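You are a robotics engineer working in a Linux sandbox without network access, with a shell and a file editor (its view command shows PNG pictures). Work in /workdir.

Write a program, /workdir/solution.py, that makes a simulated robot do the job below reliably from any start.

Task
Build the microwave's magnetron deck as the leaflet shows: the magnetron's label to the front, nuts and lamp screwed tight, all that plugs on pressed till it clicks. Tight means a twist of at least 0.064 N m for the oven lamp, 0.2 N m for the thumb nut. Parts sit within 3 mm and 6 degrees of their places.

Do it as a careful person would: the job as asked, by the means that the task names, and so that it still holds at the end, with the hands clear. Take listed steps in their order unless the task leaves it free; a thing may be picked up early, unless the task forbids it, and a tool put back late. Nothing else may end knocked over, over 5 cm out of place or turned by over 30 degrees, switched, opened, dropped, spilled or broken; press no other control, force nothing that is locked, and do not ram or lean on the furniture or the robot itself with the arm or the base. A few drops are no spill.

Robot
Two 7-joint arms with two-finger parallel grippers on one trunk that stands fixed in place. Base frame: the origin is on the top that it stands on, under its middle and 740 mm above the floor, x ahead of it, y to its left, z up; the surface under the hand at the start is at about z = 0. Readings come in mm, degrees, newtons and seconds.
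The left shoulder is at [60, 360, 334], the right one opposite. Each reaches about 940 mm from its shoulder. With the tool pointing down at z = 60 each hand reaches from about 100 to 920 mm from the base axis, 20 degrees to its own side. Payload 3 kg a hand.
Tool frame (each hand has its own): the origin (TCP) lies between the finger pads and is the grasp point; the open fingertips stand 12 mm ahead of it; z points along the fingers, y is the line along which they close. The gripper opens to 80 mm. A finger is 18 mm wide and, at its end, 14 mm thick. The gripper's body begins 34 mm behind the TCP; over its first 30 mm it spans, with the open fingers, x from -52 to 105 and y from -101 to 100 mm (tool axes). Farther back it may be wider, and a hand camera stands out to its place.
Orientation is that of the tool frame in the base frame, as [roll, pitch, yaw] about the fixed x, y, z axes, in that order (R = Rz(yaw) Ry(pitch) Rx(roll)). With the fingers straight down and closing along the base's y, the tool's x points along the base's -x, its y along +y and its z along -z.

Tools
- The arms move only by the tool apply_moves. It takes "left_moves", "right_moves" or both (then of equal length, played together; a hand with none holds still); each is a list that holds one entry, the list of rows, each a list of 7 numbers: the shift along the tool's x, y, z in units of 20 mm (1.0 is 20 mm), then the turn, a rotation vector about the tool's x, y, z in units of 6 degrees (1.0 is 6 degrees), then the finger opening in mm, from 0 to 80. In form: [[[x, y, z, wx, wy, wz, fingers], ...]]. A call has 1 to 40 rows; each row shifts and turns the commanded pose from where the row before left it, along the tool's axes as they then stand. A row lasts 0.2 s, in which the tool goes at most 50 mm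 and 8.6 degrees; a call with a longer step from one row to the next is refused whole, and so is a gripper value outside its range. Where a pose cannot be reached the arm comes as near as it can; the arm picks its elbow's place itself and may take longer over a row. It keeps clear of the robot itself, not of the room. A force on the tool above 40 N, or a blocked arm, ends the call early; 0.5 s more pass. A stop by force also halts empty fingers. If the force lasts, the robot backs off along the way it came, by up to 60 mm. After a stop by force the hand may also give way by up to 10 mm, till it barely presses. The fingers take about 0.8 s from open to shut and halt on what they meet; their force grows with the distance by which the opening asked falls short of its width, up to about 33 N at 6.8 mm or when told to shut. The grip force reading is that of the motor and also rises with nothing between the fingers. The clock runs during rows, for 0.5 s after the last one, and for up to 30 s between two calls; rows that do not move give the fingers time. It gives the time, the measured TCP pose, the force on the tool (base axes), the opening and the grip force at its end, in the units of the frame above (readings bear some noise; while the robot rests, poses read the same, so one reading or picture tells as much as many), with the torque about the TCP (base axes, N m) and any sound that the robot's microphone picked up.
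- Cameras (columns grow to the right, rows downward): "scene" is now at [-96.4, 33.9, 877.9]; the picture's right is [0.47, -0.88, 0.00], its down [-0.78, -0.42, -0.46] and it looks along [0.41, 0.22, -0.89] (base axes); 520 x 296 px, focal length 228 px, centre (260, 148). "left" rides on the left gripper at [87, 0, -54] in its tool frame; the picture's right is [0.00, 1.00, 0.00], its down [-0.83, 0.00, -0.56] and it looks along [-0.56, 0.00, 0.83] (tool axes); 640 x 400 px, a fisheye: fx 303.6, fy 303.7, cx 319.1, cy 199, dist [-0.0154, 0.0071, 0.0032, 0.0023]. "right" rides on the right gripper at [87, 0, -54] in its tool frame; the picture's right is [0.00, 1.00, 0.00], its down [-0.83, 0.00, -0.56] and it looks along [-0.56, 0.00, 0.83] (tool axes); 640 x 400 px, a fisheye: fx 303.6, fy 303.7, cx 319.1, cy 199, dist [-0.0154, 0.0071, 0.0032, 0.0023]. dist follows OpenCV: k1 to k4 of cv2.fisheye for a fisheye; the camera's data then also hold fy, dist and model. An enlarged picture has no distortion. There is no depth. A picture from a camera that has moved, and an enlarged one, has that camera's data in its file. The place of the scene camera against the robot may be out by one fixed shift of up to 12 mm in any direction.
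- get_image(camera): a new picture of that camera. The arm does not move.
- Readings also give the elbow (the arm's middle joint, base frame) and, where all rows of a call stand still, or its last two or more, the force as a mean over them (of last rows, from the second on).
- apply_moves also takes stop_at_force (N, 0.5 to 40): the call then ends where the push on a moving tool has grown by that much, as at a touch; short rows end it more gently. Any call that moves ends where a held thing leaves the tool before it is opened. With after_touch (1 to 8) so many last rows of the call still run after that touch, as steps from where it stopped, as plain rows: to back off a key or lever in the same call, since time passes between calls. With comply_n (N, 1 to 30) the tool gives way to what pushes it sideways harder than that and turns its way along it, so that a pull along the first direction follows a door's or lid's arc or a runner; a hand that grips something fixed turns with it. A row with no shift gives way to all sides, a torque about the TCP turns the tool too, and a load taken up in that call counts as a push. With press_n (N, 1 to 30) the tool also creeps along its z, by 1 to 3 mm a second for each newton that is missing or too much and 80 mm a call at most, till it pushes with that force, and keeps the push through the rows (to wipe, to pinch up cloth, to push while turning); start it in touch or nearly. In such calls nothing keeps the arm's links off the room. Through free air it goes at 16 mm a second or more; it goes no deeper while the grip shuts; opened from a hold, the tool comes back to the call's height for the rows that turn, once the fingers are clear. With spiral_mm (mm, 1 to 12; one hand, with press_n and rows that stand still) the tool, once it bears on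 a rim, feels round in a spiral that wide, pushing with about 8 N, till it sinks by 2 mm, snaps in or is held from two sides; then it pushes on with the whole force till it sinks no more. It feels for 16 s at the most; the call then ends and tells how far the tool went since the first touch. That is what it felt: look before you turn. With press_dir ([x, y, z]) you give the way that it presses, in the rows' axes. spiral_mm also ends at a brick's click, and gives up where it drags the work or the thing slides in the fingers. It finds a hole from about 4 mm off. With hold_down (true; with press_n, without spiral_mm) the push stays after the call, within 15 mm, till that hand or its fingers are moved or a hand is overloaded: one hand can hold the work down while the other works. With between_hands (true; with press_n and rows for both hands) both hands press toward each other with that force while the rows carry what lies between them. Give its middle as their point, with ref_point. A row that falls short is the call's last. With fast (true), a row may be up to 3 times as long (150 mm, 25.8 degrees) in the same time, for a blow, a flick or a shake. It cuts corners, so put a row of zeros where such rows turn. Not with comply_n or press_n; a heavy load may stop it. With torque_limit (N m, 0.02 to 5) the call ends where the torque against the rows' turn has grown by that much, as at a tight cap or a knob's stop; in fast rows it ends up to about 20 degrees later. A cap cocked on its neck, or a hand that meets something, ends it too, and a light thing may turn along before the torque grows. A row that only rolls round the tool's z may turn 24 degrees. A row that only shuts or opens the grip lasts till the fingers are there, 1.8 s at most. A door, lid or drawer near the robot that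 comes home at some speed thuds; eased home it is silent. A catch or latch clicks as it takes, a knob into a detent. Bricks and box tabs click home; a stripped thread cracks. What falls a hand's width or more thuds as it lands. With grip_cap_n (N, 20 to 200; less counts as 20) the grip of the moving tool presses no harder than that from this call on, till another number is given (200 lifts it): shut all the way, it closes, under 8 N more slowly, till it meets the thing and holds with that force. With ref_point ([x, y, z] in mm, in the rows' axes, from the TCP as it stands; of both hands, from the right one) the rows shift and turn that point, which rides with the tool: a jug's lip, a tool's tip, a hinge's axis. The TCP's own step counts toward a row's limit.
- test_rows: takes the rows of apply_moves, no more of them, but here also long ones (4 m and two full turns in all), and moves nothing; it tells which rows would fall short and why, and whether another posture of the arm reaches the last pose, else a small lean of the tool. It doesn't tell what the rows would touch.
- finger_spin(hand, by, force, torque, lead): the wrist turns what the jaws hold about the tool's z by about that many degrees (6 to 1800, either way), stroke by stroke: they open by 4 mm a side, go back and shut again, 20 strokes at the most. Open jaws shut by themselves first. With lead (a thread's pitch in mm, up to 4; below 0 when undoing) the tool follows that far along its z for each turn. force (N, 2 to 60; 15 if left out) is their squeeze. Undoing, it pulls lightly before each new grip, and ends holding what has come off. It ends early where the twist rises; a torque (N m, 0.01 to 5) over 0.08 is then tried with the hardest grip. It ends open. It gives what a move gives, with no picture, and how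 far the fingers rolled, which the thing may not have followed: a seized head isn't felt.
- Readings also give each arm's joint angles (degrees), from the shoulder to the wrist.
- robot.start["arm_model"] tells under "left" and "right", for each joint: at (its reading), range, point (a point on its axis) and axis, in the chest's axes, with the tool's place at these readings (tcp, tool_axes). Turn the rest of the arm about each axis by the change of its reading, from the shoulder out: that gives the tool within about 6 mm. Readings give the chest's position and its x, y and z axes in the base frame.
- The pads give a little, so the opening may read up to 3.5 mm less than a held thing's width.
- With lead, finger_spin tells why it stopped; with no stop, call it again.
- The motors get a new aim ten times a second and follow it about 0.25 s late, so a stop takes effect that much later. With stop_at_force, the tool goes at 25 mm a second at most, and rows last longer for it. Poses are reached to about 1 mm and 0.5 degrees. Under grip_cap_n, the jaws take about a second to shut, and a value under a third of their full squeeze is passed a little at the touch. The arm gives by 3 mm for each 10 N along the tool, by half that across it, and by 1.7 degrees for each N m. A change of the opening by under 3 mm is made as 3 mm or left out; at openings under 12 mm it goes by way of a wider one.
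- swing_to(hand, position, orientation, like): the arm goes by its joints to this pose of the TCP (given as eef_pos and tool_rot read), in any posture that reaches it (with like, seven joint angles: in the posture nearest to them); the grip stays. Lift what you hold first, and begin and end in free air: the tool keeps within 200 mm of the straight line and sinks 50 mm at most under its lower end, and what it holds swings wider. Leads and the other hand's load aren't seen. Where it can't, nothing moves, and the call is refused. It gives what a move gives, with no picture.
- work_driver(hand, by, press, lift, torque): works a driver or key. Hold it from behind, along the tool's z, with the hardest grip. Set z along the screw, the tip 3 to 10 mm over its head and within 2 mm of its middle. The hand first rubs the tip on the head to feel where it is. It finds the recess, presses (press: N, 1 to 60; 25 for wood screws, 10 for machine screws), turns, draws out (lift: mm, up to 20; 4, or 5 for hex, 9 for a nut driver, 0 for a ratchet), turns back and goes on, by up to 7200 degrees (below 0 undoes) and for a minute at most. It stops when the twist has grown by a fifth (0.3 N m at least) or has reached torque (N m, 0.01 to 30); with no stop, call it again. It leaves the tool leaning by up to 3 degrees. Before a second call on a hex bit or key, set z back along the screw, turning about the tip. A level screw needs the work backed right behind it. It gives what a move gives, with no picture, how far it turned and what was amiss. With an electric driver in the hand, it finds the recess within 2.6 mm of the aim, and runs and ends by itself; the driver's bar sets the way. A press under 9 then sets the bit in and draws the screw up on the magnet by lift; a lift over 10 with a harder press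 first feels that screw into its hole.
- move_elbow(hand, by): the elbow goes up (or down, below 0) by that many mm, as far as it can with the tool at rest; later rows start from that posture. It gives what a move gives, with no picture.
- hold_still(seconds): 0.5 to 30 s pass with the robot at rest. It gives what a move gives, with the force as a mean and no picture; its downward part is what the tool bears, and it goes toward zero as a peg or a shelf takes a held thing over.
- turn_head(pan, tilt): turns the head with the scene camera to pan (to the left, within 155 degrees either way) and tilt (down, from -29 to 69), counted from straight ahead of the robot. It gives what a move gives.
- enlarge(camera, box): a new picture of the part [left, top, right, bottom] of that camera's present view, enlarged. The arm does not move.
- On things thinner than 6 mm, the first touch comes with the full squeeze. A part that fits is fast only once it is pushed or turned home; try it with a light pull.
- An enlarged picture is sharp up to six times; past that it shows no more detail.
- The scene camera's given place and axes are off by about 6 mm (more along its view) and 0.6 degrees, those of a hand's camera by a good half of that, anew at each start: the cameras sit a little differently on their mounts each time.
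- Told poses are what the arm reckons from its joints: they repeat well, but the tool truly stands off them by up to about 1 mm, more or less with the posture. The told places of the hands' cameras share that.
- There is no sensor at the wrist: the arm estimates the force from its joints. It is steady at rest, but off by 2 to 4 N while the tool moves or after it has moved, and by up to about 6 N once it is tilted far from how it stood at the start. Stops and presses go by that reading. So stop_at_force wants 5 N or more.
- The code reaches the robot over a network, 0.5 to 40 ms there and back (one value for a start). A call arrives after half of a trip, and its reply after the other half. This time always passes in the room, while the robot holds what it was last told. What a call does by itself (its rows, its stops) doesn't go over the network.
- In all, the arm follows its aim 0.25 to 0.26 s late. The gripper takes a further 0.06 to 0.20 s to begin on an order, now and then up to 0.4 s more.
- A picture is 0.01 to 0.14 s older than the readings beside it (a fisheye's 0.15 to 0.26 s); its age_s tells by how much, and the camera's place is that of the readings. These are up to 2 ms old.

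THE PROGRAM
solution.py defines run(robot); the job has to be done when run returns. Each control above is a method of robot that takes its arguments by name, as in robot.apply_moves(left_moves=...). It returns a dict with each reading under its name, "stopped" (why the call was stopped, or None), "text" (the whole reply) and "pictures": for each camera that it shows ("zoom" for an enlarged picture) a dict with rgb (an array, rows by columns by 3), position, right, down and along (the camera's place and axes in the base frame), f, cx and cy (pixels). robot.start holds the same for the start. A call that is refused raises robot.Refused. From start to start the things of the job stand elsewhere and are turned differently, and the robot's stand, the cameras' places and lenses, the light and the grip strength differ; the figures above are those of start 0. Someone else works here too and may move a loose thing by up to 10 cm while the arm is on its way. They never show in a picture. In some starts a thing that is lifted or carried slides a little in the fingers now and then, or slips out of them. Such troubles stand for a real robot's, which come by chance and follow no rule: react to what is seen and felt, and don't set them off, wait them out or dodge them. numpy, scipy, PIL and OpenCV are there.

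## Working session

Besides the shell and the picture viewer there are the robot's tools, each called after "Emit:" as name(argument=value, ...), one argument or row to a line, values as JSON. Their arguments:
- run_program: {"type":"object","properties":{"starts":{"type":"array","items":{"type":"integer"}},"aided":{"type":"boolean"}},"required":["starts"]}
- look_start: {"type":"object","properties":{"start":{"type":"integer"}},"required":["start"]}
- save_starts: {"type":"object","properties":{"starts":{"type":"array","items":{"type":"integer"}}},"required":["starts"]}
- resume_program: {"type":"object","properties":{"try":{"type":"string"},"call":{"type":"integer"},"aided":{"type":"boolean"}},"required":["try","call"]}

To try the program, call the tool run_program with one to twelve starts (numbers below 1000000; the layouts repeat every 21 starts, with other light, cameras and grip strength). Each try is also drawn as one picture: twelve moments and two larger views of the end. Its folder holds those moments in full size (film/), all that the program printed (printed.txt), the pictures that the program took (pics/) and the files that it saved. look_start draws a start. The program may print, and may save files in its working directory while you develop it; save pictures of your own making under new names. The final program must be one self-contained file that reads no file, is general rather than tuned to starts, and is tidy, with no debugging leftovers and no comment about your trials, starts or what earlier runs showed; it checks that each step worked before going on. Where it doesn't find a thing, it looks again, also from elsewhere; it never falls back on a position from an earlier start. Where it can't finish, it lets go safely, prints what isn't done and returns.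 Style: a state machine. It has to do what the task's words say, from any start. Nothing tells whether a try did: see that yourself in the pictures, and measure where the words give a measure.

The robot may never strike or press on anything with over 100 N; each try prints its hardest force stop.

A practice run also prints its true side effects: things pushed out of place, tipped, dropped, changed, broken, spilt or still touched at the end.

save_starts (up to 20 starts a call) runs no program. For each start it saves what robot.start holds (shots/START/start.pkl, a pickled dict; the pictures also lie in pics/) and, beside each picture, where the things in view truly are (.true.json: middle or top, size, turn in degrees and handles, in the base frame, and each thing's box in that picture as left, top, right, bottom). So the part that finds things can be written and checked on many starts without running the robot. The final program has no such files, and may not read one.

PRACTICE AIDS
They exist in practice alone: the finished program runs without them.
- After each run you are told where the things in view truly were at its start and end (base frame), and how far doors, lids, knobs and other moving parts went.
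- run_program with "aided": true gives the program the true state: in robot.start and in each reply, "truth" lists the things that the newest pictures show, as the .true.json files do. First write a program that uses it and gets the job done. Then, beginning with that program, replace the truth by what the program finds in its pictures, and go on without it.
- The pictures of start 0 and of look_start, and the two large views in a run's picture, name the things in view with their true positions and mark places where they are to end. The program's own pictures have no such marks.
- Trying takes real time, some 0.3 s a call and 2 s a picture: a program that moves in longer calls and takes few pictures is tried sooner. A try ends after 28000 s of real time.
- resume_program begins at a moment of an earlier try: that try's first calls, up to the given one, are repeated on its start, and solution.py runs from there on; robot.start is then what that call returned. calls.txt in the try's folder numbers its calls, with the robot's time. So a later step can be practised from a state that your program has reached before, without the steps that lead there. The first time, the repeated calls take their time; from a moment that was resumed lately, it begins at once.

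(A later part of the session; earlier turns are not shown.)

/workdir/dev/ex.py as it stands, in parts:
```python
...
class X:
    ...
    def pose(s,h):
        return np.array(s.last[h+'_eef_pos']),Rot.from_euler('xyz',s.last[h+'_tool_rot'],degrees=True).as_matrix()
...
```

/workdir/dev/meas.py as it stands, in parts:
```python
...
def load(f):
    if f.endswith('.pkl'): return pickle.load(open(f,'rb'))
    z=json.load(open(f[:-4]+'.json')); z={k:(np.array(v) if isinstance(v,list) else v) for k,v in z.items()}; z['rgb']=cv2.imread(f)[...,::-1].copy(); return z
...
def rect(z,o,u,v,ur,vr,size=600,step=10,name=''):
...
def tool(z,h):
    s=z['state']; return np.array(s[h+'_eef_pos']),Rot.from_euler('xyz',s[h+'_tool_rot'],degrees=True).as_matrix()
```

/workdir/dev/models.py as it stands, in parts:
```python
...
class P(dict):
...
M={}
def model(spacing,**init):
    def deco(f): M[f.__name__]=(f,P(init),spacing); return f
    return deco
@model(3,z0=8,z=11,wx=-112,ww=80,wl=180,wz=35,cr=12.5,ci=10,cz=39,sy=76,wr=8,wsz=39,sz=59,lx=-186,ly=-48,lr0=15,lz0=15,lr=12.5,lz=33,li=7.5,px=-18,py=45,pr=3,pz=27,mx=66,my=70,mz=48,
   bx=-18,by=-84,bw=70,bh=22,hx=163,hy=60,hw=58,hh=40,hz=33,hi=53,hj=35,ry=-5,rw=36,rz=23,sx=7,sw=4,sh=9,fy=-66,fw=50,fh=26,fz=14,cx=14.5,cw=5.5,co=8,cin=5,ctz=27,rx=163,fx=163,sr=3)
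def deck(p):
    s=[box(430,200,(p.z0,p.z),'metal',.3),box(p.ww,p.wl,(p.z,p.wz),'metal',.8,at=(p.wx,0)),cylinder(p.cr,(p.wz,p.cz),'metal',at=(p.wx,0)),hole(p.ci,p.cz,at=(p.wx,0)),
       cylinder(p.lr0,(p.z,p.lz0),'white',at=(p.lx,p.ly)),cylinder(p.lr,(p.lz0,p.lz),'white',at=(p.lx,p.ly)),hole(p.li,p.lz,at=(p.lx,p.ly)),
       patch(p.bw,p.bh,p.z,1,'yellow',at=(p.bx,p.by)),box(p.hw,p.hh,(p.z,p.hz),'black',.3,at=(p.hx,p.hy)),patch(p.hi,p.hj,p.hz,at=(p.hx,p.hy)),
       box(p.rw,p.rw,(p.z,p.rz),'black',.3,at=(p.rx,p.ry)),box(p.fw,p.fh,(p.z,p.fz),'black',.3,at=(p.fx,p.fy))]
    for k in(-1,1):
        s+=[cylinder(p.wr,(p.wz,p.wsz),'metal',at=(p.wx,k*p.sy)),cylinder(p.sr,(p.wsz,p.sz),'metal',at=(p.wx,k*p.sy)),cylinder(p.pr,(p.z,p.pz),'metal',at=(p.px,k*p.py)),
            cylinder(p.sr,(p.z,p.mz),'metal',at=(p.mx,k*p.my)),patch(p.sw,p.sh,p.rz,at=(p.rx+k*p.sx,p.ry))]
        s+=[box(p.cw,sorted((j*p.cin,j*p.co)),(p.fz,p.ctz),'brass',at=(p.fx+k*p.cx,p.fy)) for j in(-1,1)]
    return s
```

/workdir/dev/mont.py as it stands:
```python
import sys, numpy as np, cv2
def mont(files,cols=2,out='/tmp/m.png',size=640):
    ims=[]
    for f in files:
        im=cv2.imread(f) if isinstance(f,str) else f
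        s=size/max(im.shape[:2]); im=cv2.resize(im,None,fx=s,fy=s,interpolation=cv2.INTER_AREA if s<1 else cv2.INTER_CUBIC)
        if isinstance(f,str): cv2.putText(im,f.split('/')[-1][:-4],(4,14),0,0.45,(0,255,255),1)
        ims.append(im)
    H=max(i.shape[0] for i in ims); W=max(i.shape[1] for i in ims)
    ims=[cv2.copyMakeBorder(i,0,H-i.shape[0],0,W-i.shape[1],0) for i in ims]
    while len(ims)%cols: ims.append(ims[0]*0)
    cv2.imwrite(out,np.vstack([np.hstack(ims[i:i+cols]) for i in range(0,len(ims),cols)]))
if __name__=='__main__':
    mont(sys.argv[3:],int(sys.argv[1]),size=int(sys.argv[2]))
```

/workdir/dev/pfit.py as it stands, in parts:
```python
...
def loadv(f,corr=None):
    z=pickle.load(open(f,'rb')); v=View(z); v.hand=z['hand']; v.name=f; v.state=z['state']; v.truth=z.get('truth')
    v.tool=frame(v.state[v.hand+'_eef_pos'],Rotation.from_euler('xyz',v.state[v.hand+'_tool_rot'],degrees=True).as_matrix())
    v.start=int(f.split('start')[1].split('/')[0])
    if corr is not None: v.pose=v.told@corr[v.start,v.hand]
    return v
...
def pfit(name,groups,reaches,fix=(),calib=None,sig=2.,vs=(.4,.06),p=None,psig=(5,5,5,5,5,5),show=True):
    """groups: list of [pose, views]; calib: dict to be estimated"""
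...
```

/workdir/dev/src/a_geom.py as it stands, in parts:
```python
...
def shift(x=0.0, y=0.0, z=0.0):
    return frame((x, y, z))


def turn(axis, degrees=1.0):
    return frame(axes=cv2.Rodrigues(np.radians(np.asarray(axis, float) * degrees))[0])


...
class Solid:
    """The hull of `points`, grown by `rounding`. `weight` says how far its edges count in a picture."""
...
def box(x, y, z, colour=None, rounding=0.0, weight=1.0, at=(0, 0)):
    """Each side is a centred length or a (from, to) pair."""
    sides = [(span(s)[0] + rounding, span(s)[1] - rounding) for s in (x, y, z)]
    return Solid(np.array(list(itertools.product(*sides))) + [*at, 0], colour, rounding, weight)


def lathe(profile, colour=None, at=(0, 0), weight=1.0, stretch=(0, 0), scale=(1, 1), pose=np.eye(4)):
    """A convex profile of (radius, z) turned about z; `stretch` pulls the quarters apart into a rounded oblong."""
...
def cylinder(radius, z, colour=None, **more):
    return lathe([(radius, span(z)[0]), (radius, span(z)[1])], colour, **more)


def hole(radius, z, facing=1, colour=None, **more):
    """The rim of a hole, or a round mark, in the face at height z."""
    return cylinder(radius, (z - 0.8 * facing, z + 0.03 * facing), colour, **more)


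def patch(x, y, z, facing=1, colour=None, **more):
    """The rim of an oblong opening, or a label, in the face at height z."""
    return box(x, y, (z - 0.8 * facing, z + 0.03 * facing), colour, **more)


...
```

View /tmp/m.png

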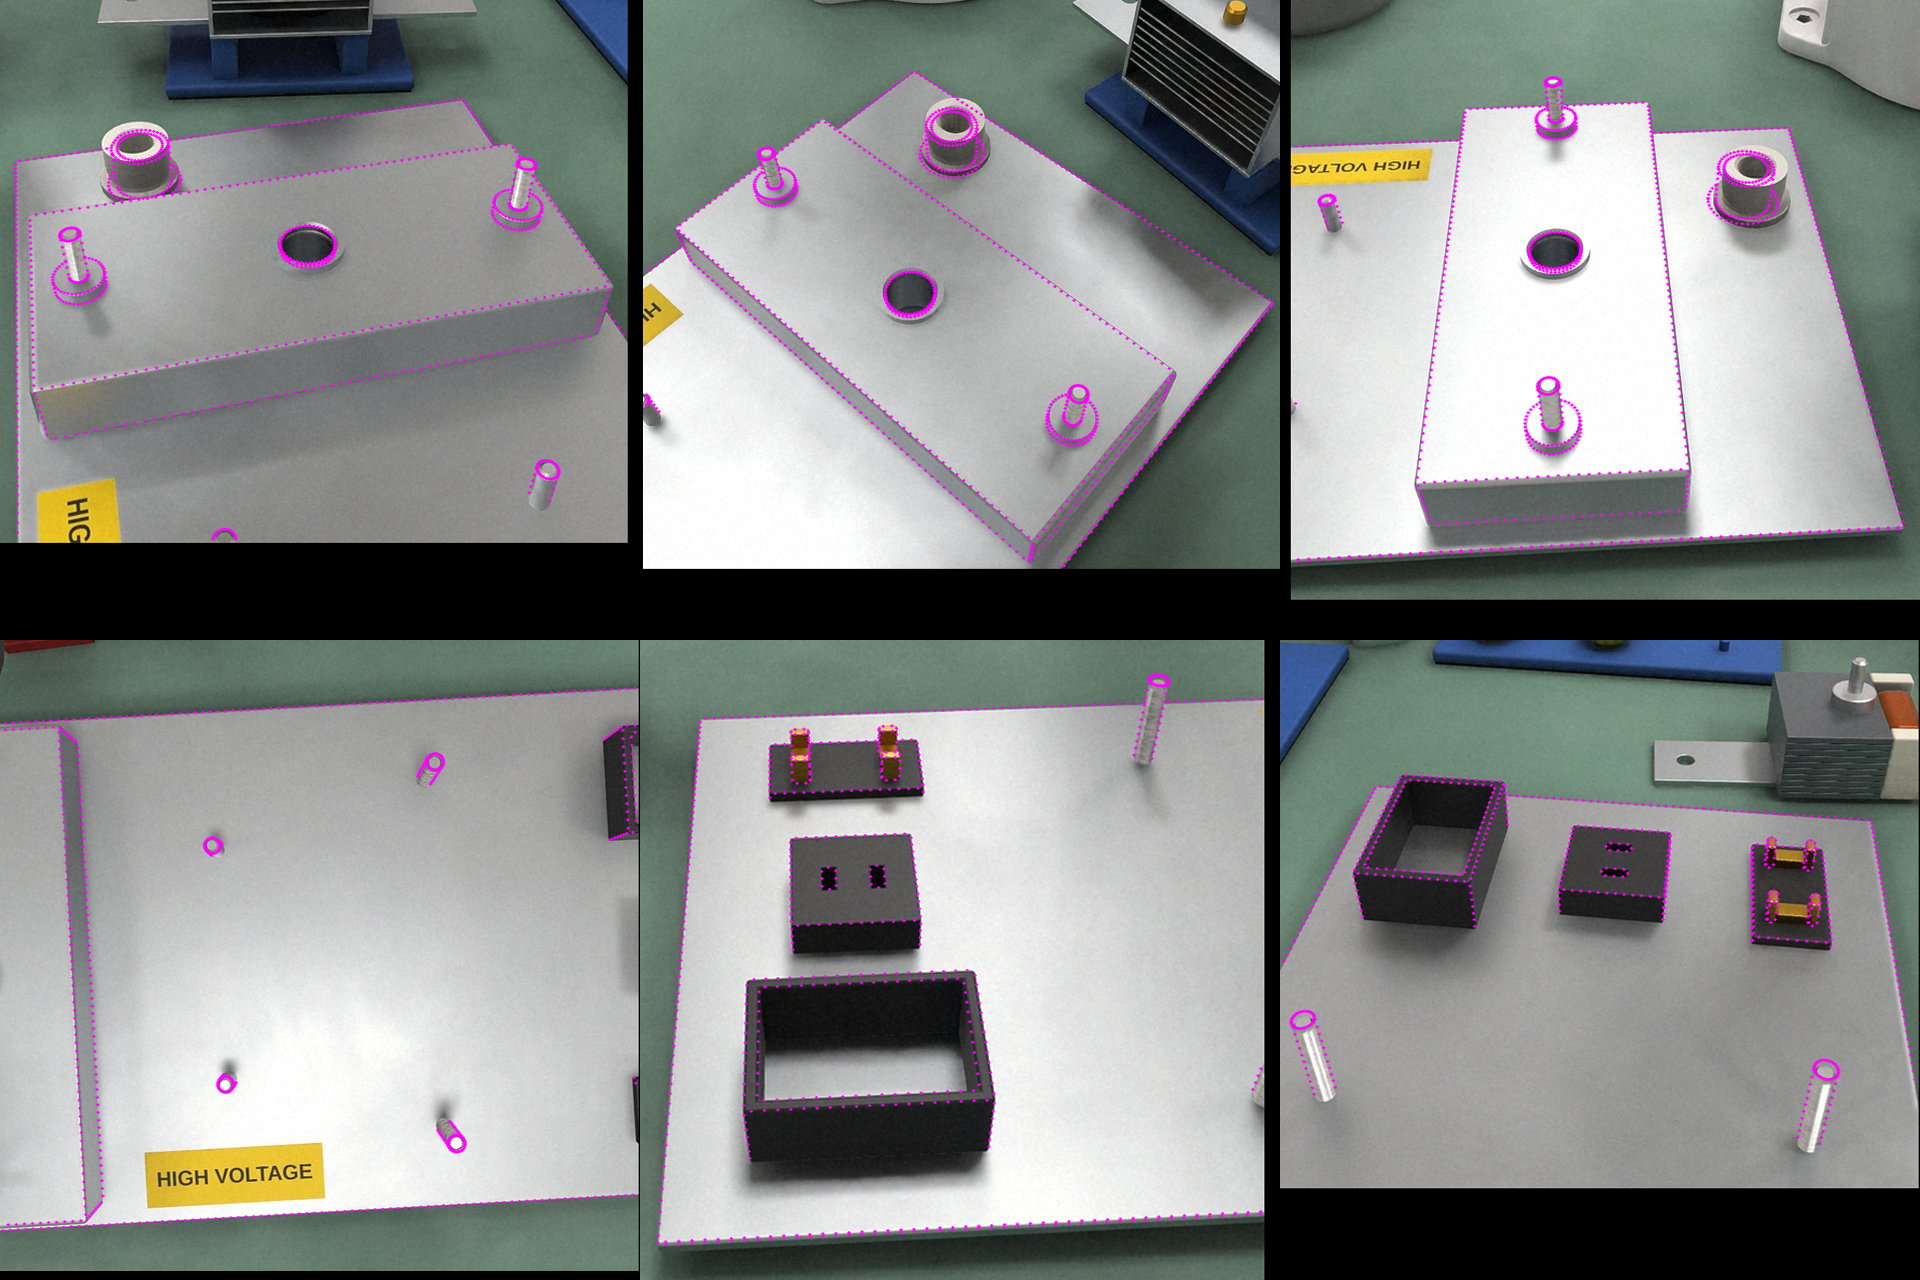

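```bash
cd /workdir/dev; python3 - <<'EOF'
s=open('models.py').read()
a=s.index('@model(3,z0'); b=s.index('def deck')
s=s[:a]+'''@model(3,z0=9,z=12,wx=-110,ww=80,wl=182,wz=36,cr=12,ci=9.5,cz=39,sy=75,wr=8,wsz=40,sz=59,lx=-190,ly=-50,lr0=15,lz0=15,lr=13,lz=34,li=7.5,px=-18,py=45,pr=3,pz=27,mx=65,my=68,mz=45,
   bx=-18,by=-83.5,bw=70,bh=22,hx=165,hy=60,hw=58,hh=40,hz=34,hi=52,hj=34,ry=-5,rw=36,rz=24,sx=7,sw=4,sh=9,fy=-66,fw=50,fh=26,fz=16,cx=14.5,cw=6,co=8.3,cin=5.6,ctz=26,rx=165,fx=165,sr=3)
'''+s[b:]
s+='''
SIDE=turn(Y,90)
@model(1,r=9,h=12,i=3.6)
def grommet(p): return [cylinder(p.r,(0,p.h),'black'),hole(p.i,p.h,weight=.5),hole(p.i,0,-1,weight=.5)]
@model(1.5,r=20.3,h=4,i=13)
def gasket(p): return [cylinder(p.r,(0,p.h),'brass'),hole(p.i,p.h),hole(p.i,0,-1)]
@model(1,r=12.7,z=5,h=15,i=3.3,b=8)
def nut(p): return [cylinder(p.r,(p.z,p.h),'brass'),cylinder(p.b,(0,p.z),'brass'),hole(p.i,p.h),hole(p.i,0,-1)]
@model(1,r=9.5,z=7,h=22,i=4.7,k=2.8,t=25)
def cutout(p): return [cylinder(p.r,(0,p.z),'metal'),cylinder(p.r,(p.z,p.h),'orange'),cylinder(p.k,(p.h,p.t),'black'),hole(p.i,0,-1)]
@model(1.5,a=30,b=28,h=32,px=7,pt=1,pw=5,pl=8)
def relay(p): return [box(p.a,p.b,(0,p.h),'yellow',1.2)]+[box(p.pt,p.pw,(-p.pl,0),'brass',at=(k*p.px,0)) for k in(-1,1)]
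@model(1.5,a=36,b=20,z=9,c=36,d=19,h=19)
def boot(p): return [box(p.a,p.b,(0,p.z),'red',.3),box(p.c,p.d,(p.z,p.h),'red',2.)]
@model(1,r=5.1,l=19,c=10.5)
def fuse(p): return [cylinder(p.r,z,c,pose=SIDE) for z,c in(((-p.l,-p.c),'metal'),((-p.c,p.c),'white'),((p.c,p.l),'metal'))]
@model(1.5,r0=4,z1=3,r1=6.8,z2=18,z3=26,r=12.5,z4=44,r5=9,z5=51,r6=4,h=54)
def lamp(p): return [lathe([(p.r0,0),(p.r1,p.z1),(p.r1,p.z2)],'brass'),lathe([(p.r1,p.z2),(p.r,p.z3),(p.r,p.z4),(p.r5,p.z5),(p.r6,p.h)],'white')]
@model(2,a=56,b=64,z=11,c=16,d=40,h=23)
def lid(p): return [box(p.a,p.b,(0,p.z),'black',.6),box(p.c,p.d,(p.z,p.h),'black',1.8)]
@model(2,r=27,h=28,i=21.5,hr=7,hz=14,hi=3.2,t=2)
def wheel(p): return [cylinder(p.r,(0,p.t),'white'),cylinder(p.r,(p.h-p.t,p.h),'white'),hole(p.i,p.h),cylinder(p.r-1,(p.t,p.h-p.t),'white',weight=.3)]
@model(2,a=25,b=16,r=11,z=80,c=28,d=12,h=89,lw=26,l0=28,l1=58)
def capacitor(p): return [cylinder(p.r,(0,p.z),'metal',stretch=(p.a-p.r,p.b-p.r)),box(p.c,p.d,(p.z,p.h),'black',1.2)]+[patch(p.lw,(p.l0,p.l1),k*p.b,k) and box(p.lw,sorted((k*(p.b-.8),k*(p.b+.05))),(p.l0,p.l1),'white') for k in(-1,1)]
@model(2.5,a=44,b=72,t=3,z=86,c=34,d=16,h=100,ly=45,lr=8,lz=6,li=3.6)
def duct(p):
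    s=[box(p.a,p.b,(p.z-p.t,p.z),'teal',.3),box(p.c,p.d,(p.z,p.h),'teal',1.8)]
    for k in(-1,1): s+=[box(p.a,sorted((k*p.b/2,k*(p.b/2-p.t))),(0,p.z-p.t),'teal',.3),cylinder(p.lr,(0,p.lz),'teal',at=(0,k*p.ly)),hole(p.li,p.lz,at=(0,k*p.ly))]
    return s
@model(2.5,fw=32,fl=164,ft=3,hy=68,hr=4,bw=52,y0=-32,y1=13,z0=3,bz=33,cr=8,cz=38,sr=3,h=53,kx=19,kw=54,ky=30,kz0=1,kz=35,oy=29,oz0=4,oz=32)
def motor(p):
    s=[box(p.fw,p.fl,(0,p.ft),'metal',.3),box(p.bw,(p.y0,p.y1),(p.z0,p.bz),'iron'),cylinder(p.cr,(p.bz,p.cz),'metal'),lathe([(p.sr,p.cz),(p.sr,p.h-1),(p.sr-1,p.h)],'metal'),box(2*p.kx,(p.y1,p.oy),(p.oz0,p.oz),'orange',4,weight=.5)]
    for k in(-1,1): s+=[hole(p.hr,p.ft,at=(0,k*p.hy)),box(sorted((k*p.kx,k*p.kw/2)),(p.y1,p.ky),(p.kz0,p.kz),'white',.8)]
    return s
@model(3,fw=48,fl=180,ft=2,hy=75,hr=4,bw=86,bl=72,z0=2,bz=52,x0=-43,x1=6,fb=58,h=83,px=29,pr=4,pz=60,ox=10,oa=6.5,ob=20,iw=42,il=51,ar=8,az=-22)
def magnetron(p):
    c=(p.x0+p.x1)/2
    s=[box(p.fw,p.fl,(0,p.ft),'metal'),box(p.bw,p.bl,(p.z0,p.bz),'metal'),box((p.x0,p.x1),p.fb,(p.bz,p.h),'metal',1.5),cylinder(p.pr,(p.bz,p.pz),'brass',at=(p.px,0)),patch(p.iw,p.il,p.h,1,'black',at=(c,0)),cylinder(p.ar,(p.az,0),'metal',weight=0)]
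    for k in(-1,1): s+=[hole(p.hr,p.ft,at=(0,k*p.hy)),hole(1,p.h+.05,1,'orange',at=(c+k*p.ox,0),scale=(p.oa,p.ob))]
    return s
'''
open('models.py','w').write(s)
EOF
cat > fit_deck.py <<'EOF'
from pfit import *
q,cal,T=pickle.load(open('deck.pkl','rb'))
G=[[T[i],[loadv(f,cal) for f in sorted(glob.glob(f'../runs/008_start{s}/deck*.pkl'))]] for i,s in enumerate((2,4))]
q,ims=pfit('deck',G,[2,1.5,1.5,1.2,1,1,.7,.7],calib=cal,psig=(3,3,.01,.01,.01,1),sig=2,fix=('z0',))
pickle.dump((q,cal,[g[0] for g in G]),open('deck2.pkl','wb'))
mont([ims[i] for i in(0,1,2)],3)
# settle check
for s in (2,4):
  for f in sorted(glob.glob(f'../runs/008_start{s}/early*.pkl')):
    a=loadv(f,cal); b=loadv(f.replace('early','deck'),cal); out=[]
    for v in(a,b):
        g=[[G[s//2-1][0].copy(),[v]]]; pfit('deck',g,[-1.5,-1,-.7],p=q,show=False,vs=(.001,.001),psig=(2,2,.01,.01,.01,.5)); out.append(g[0][0])
    print(np.round(out[0][:3,3]-out[1][:3,3],2),np.round(a.told[:3,3]-b.told[:3,3],2),end=' | ')
EOF
python3 fit_deck.py
```

```text
deck z=12.95 wx=-109.93 ww=79.24 wl=181.59 wz=37.16 cr=12.56 ci=9.97 cz=40.23 sy=75.24 wr=8.13 wsz=41.69 sz=59.44 lx=-190.47 ly=-50.19 lr0=16.07 lz0=16.82 lr=12.98 lz=33.12 li=8.27 px=-17.97 py=45.18 pr=2.98 pz=28.04 mx=65.18 my=68.21 mz=45.01 bx=-18.07 by=-83.50 bw=69.96 bh=21.83 hx=165.45 hy=60.23 hw=57.70 hh=39.78 hz=34.85 hi=51.86 hj=34.06 ry=-5.03 rw=35.96 rz=24.90 sx=7.00 sw=4.02 sh=9.18 fy=-66.33 fw=49.75 fh=25.77 fz=16.85 cx=14.53 cw=5.75 co=8.27 cin=5.58 ctz=26.22 rx=165.42 fx=165.44 sr=2.98
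  pose [260.3  49.1  -0. ] [ 0.000e+00 -1.000e-02 -8.705e+01] n 23
  pose [292.03 134.89  -0.  ] [ 2.000e-02  2.000e-02 -9.082e+01] n 24
  view rms [0.27 0.19 0.24 0.02 0.03 0.02] agree [0.49 0.58 0.64 0.64 0.45 0.6  0.71 0.72 0.74 0.61 0.7  0.67 0.68 0.75
 0.72 0.61 0.62 0.69 0.71 0.7  0.62 0.67 0.68 0.51 0.54 0.59 0.61 0.47
 0.55 0.54 0.7  0.72 0.67 0.58 0.67 0.67 0.72 0.64 0.52 0.61 0.63 0.56
 0.66 0.71 0.67 0.67 0.69]
  calib (2, 'left') [ 0.74  3.28 -0.49  0.03  0.04  0.29] [0.19 0.18 0.14 0.03 0.03 0.04]
  calib (2, 'right') [-2.68  3.95  0.87 -0.17 -0.19 -0.07] [0.25 0.24 0.17 0.04 0.04 0.04]
  calib (4, 'left') [-1.2   0.61 -6.54 -0.19  0.67 -0.21] [0.2  0.17 0.14 0.03 0.03 0.04]
  calib (4, 'right') [ 0.83 -0.44 -4.3  -0.14 -0.29  0.27] [0.24 0.21 0.17 0.03 0.04 0.04]
[ 0.24 -0.98  0.  ] [ 0.1  0.  -0.5] | [-0.81 -0.16 -0.  ] [-0.2 -0.8 -0.3] | [ 0.2  -0.12 -0.  ] [ 0.   0.  -0.1] | [ 0.95 -0.28  0.  ] [ 0.4 -0.3  0. ] | [-0.97  0.46  0.  ] [-0.1  0.4  0.1] | [ 0.03 -0.42 -0.  ] [ 0.3  0.  -0.2] | [ 0.37 -0.36 -0.  ] [-0.1 -0.3  0. ] | [ 0.18 -0.19 -0.  ] [ 0.   0.  -0.2] | [ 0.28 -1.15  0.  ] [ 0.  -0.9  0.3] | [-0.8  -0.05  0.  ] [-0.2  0.4  0.1] | 
```

View /tmp/m.png

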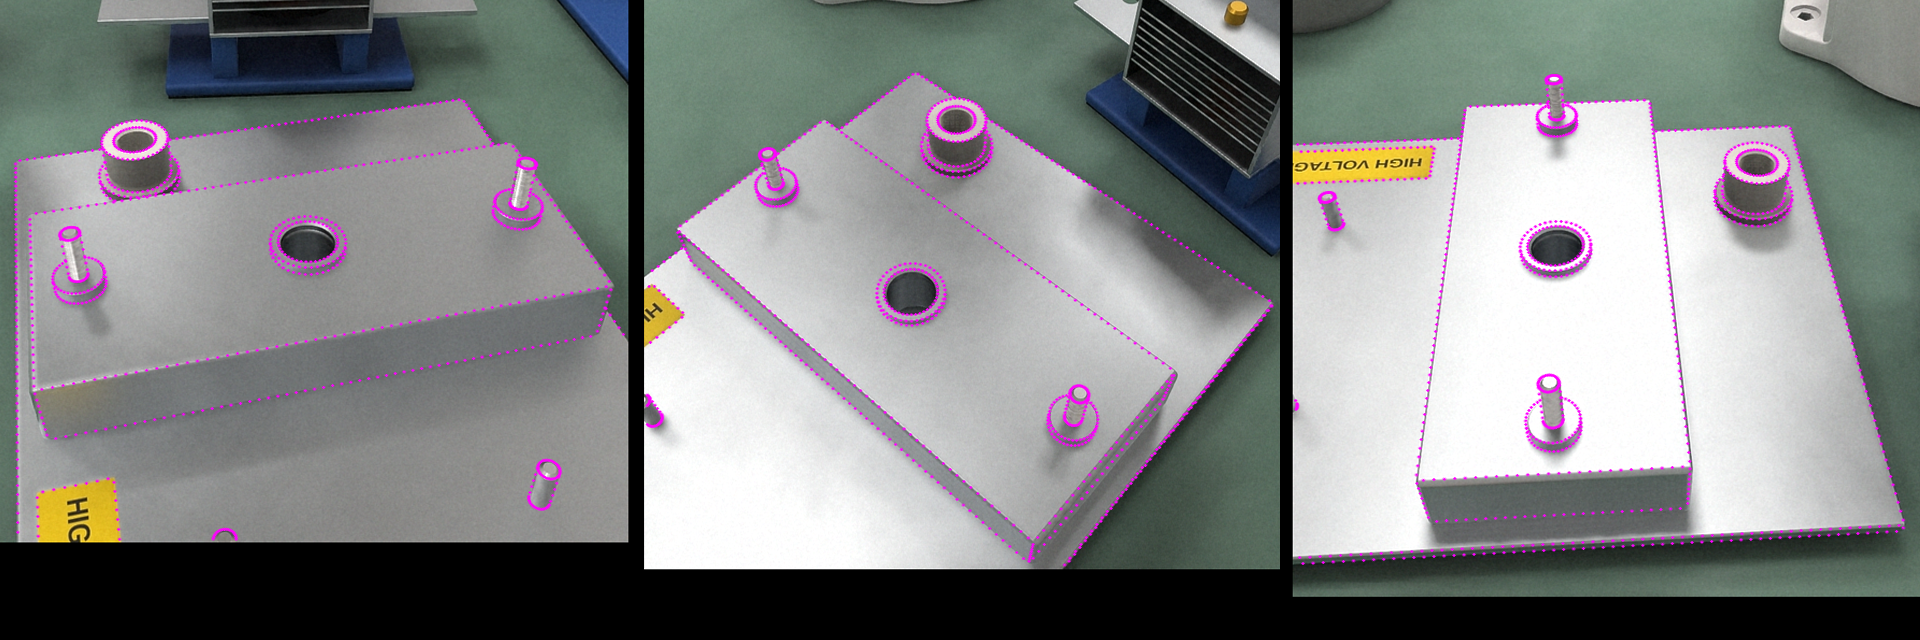

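```bash
cd /workdir/dev
python3 -c "
from meas import *; from mont import mont
import pfit
q,cal,T=pickle.load(open('deck2.pkl','rb'))
ims=[]
for s,h,o,ur in ((2,'left',20,(-40,40)),(4,'right',80,(20,75))):
    f=f'../runs/008_start{s}/own_{h}_{o}.pkl'; z=load(f); v=pfit.loadv(f,cal)
    z['position']=v.pose[:3,3]; z['right'],z['down'],z['along']=v.pose[:3,:3].T
    p,R=tool(z,h); ims.append(rect(z,p+R[:,0]*9,R[:,1],R[:,2],ur,(-38,17),900,5))
mont(ims,2,size=900)
"
```

```text
(no output)
```

View /tmp/m.png

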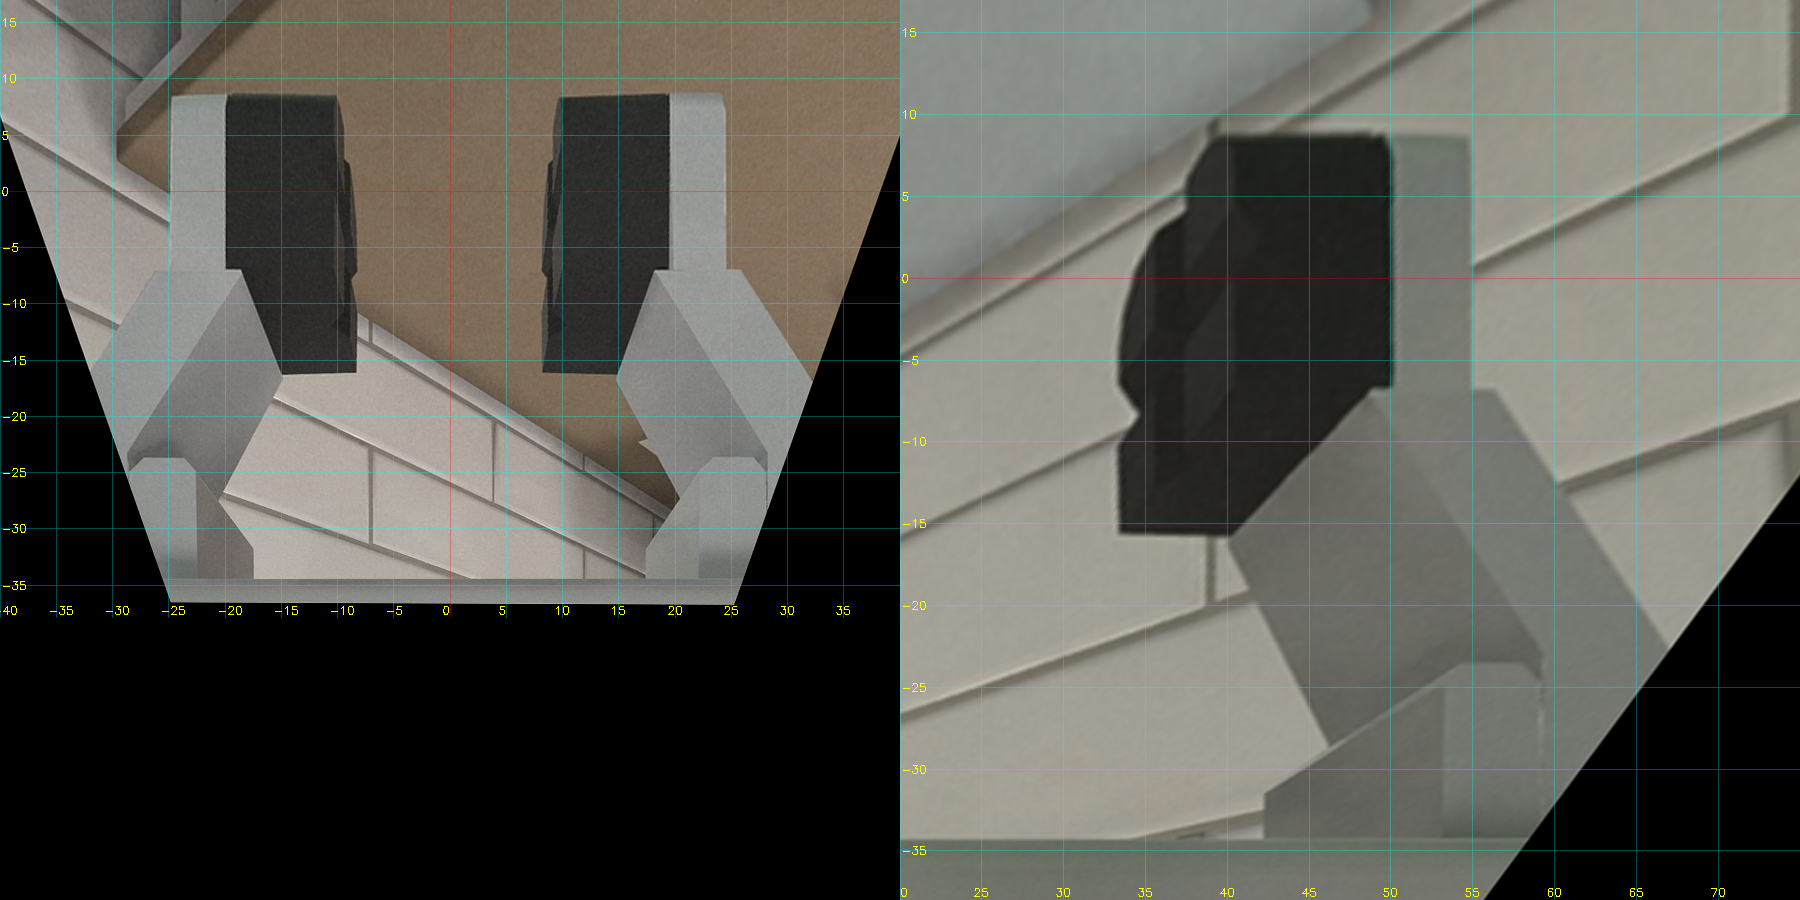

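```bash
cd /workdir/dev; python3 - <<'EOF'
s=open('models.py').read()
s=s.replace("box(430,200,(p.z0,p.z),'metal',.3)","box(p.L,p.W,(p.z0,p.z),'metal',.8)").replace("@model(3,z0=9,z=12,","@model(3,L=430,W=200,z0=9,z=12,")
s+='''
def finger(p,w,k):
    f=lambda a,b: sorted((k*(w/2+a),k*(w/2+b)))
    return [lathe([(p.r,v) for v in f(p.y0,p.y1)],'black',stretch=(p.a-p.r,(p.z1-p.z0)/2-p.r),pose=shift(p.x,0,(p.z0+p.z1)/2)@turn(X,-90)),
            lathe([(p.r,v) for v in f(p.y1,p.y2)],'grey',stretch=(p.a-p.r,(p.z1-p.z0)/2-p.r),pose=shift(p.x,0,(p.z0+p.z1)/2)@turn(X,-90))]
def finger(p,w,k):
    f=lambda a,b: sorted((k*(w/2+a),k*(w/2+b)))
    out=[(p.xa,p.z0),(p.xb,p.z0),(p.xa,p.z1-p.c),(p.xb,p.z1-p.c),(p.xa-p.c,p.z1),(p.xb+p.c,p.z1)]
    return [Solid([(x,y,z) for x,z in out for y in f(p.y0,p.y1)],'black'),Solid([(x,y,z) for x,z in out for y in f(p.y1,p.y2)],'grey'),
            Solid([(x,y,p.z0) for x in(p.xa,p.xb) for y in f(8.4,16)]+[(x,y,-24) for x in(10.5,-10.5) for y in f(18.5,26)],weight=0),box(21,f(12.5,26),(-34,-23),weight=0)]
FP=dict(xa=8.8,xb=-8.8,z0=-6.5,z1=11,c=2.5,y0=0,y1=10,y2=14.8)
for w in(20,40,80):
    M[f'fingers{w}']=((lambda p,w=w:finger(p,w,1)+finger(p,w,-1)),P(FP),.7)
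'''
open('models.py','w').write(s)
EOF
cat > fit_deck.py <<'EOF'
from pfit import *
q,cal,T=pickle.load(open('deck2.pkl','rb'))
for k in q:
    if 'z' in k: q[k]-=.95
q.update(z=12,hx=165,rx=165,fx=165,hy=60,lx=-190,ly=-50,sy=75,my=68,mx=65,wx=-110,px=-18,py=45,L=430,W=200,z0=9,ry=-5,fy=-66)
for k in cal: cal[k]=cal[k]@shift(0,0,.7)
G=[[T[i],[loadv(f,cal) for f in sorted(glob.glob(f'../runs/008_start{s}/deck*.pkl'))]] for i,s in enumerate((2,4))]
q,ims=pfit('deck',G,[-2,-1.5,1.2,1,1,.7,.7],calib=cal,psig=(3,3,.01,.01,.01,1),sig=2,p=q,fix='z0 z hx rx fx hy lx ly sy my mx wx px py ry fy'.split())
pickle.dump((q,cal,[g[0] for g in G]),open('deck3.pkl','wb'))
I=[]
for w in(20,40,80):
    G=[]
    for f in sorted(glob.glob(f'../runs/008_start*/own_*_{w}.pkl')): v=loadv(f,cal); G.append([v.tool,[v]])
    fq,ims=pfit(f'fingers{w}',G,[-2,-1,1,.7,.5,.4],psig=[.001]*6,vs=(.3,.05),fix=('xa','xb','c'),sig=1); I+=ims[:2]
mont(I,3,size=500)
EOF
python3 fit_deck.py | grep -v "pose \["
```

```text
deck ww=79.35 wl=181.03 wz=36.05 cr=12.51 ci=9.96 cz=39.21 wr=8.07 wsz=40.73 sz=58.29 lr0=15.95 lz0=15.87 lr=12.92 lz=32.17 li=8.24 pr=2.96 pz=27.09 mz=44.05 bx=-18.19 by=-83.21 bw=69.84 bh=21.75 hw=57.70 hh=39.61 hz=33.81 hi=52.21 hj=34.03 rw=35.90 rz=23.89 sx=7.00 sw=4.03 sh=9.16 fw=49.72 fh=25.66 fz=15.92 cx=14.52 cw=5.78 co=8.25 cin=5.64 ctz=25.26 sr=2.97 L=429.52 W=199.51
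  view rms [0.24 0.22 0.28 0.03 0.03 0.02] agree [0.49 0.58 0.58 0.63 0.53 0.62 0.64 0.78 0.77 0.63 0.66 0.66 0.69 0.73
 0.71 0.55 0.6  0.63 0.76 0.66 0.62 0.7  0.67 0.52 0.55 0.56 0.6  0.49
 0.54 0.58 0.6  0.77 0.68 0.59 0.66 0.71 0.68 0.63 0.54 0.59 0.62 0.56
 0.62 0.79 0.65 0.7  0.68]
  calib (2, 'left') [0.94 3.2  1.43 0.09 0.01 0.33] [0.19 0.17 0.13 0.03 0.03 0.04]
  calib (2, 'right') [-2.32  4.34  2.84 -0.05 -0.26 -0.02] [0.25 0.25 0.16 0.04 0.04 0.04]
  calib (4, 'left') [-1.01  0.4  -4.57 -0.16  0.64 -0.13] [0.2  0.17 0.13 0.03 0.03 0.04]
  calib (4, 'right') [ 1.09 -0.4  -2.33 -0.07 -0.34  0.35] [0.23 0.21 0.15 0.03 0.04 0.04]Traceback (most recent call last):
  File "/workdir/dev/fit_deck.py", line 14, in <module>
    fq,ims=pfit(f'fingers{w}',G,[-2,-1,1,.7,.5,.4],psig=[.001]*6,vs=(.3,.05),fix=('xa','xb','c'),sig=1); I+=ims[:2]
           ~~~~^^^^^^^^^^^^^^^^^^^^^^^^^^^^^^^^^^^^^^^^^^^^^^^^^^^^^^^^^^^^^^^^^^^^^^^^^^^^^^^^^^^^^^^^
  File "/workdir/dev/pfit.py", line 32, in pfit
    q=P(p); q.update(zip(keys,base+x[:nk])); sh=Shape(f(q),sp); E=sh.edges; si=E[:,15].astype(int); off=np.cumsum([0]+[len(s.points) for s in sh.solids])[si]
                                                      ~^^^
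  File "/workdir/dev/models.py", line 74, in <lambda>
    M[f'fingers{w}']=((lambda p,w=w:finger(p,w,1)+finger(p,w,-1)),P(FP),.7)
                                    ~~~~~~^^^^^^^
  File "/workdir/dev/models.py", line 71, in finger
    Solid([(x,y,p.z0) for x in(p.xa,p.xb) for y in f(8.4,16)]+[(x,y,-24) for x in(10.5,-10.5) for y in f(18.5,26)],weight=0),box(21,f(12.5,26),(-34,-23),weight=0)]
    ~~~~~^^^^^^^^^^^^^^^^^^^^^^^^^^^^^^^^^^^^^^^^^^^^^^^^^^^^^^^^^^^^^^^^^^^^^^^^^^^^^^^^^^^^^^^^^^^^^^^^^^^^^^^^^^^^^^^^^^^
TypeError: Solid.__init__() missing 1 required positional argument: 'colour'
```

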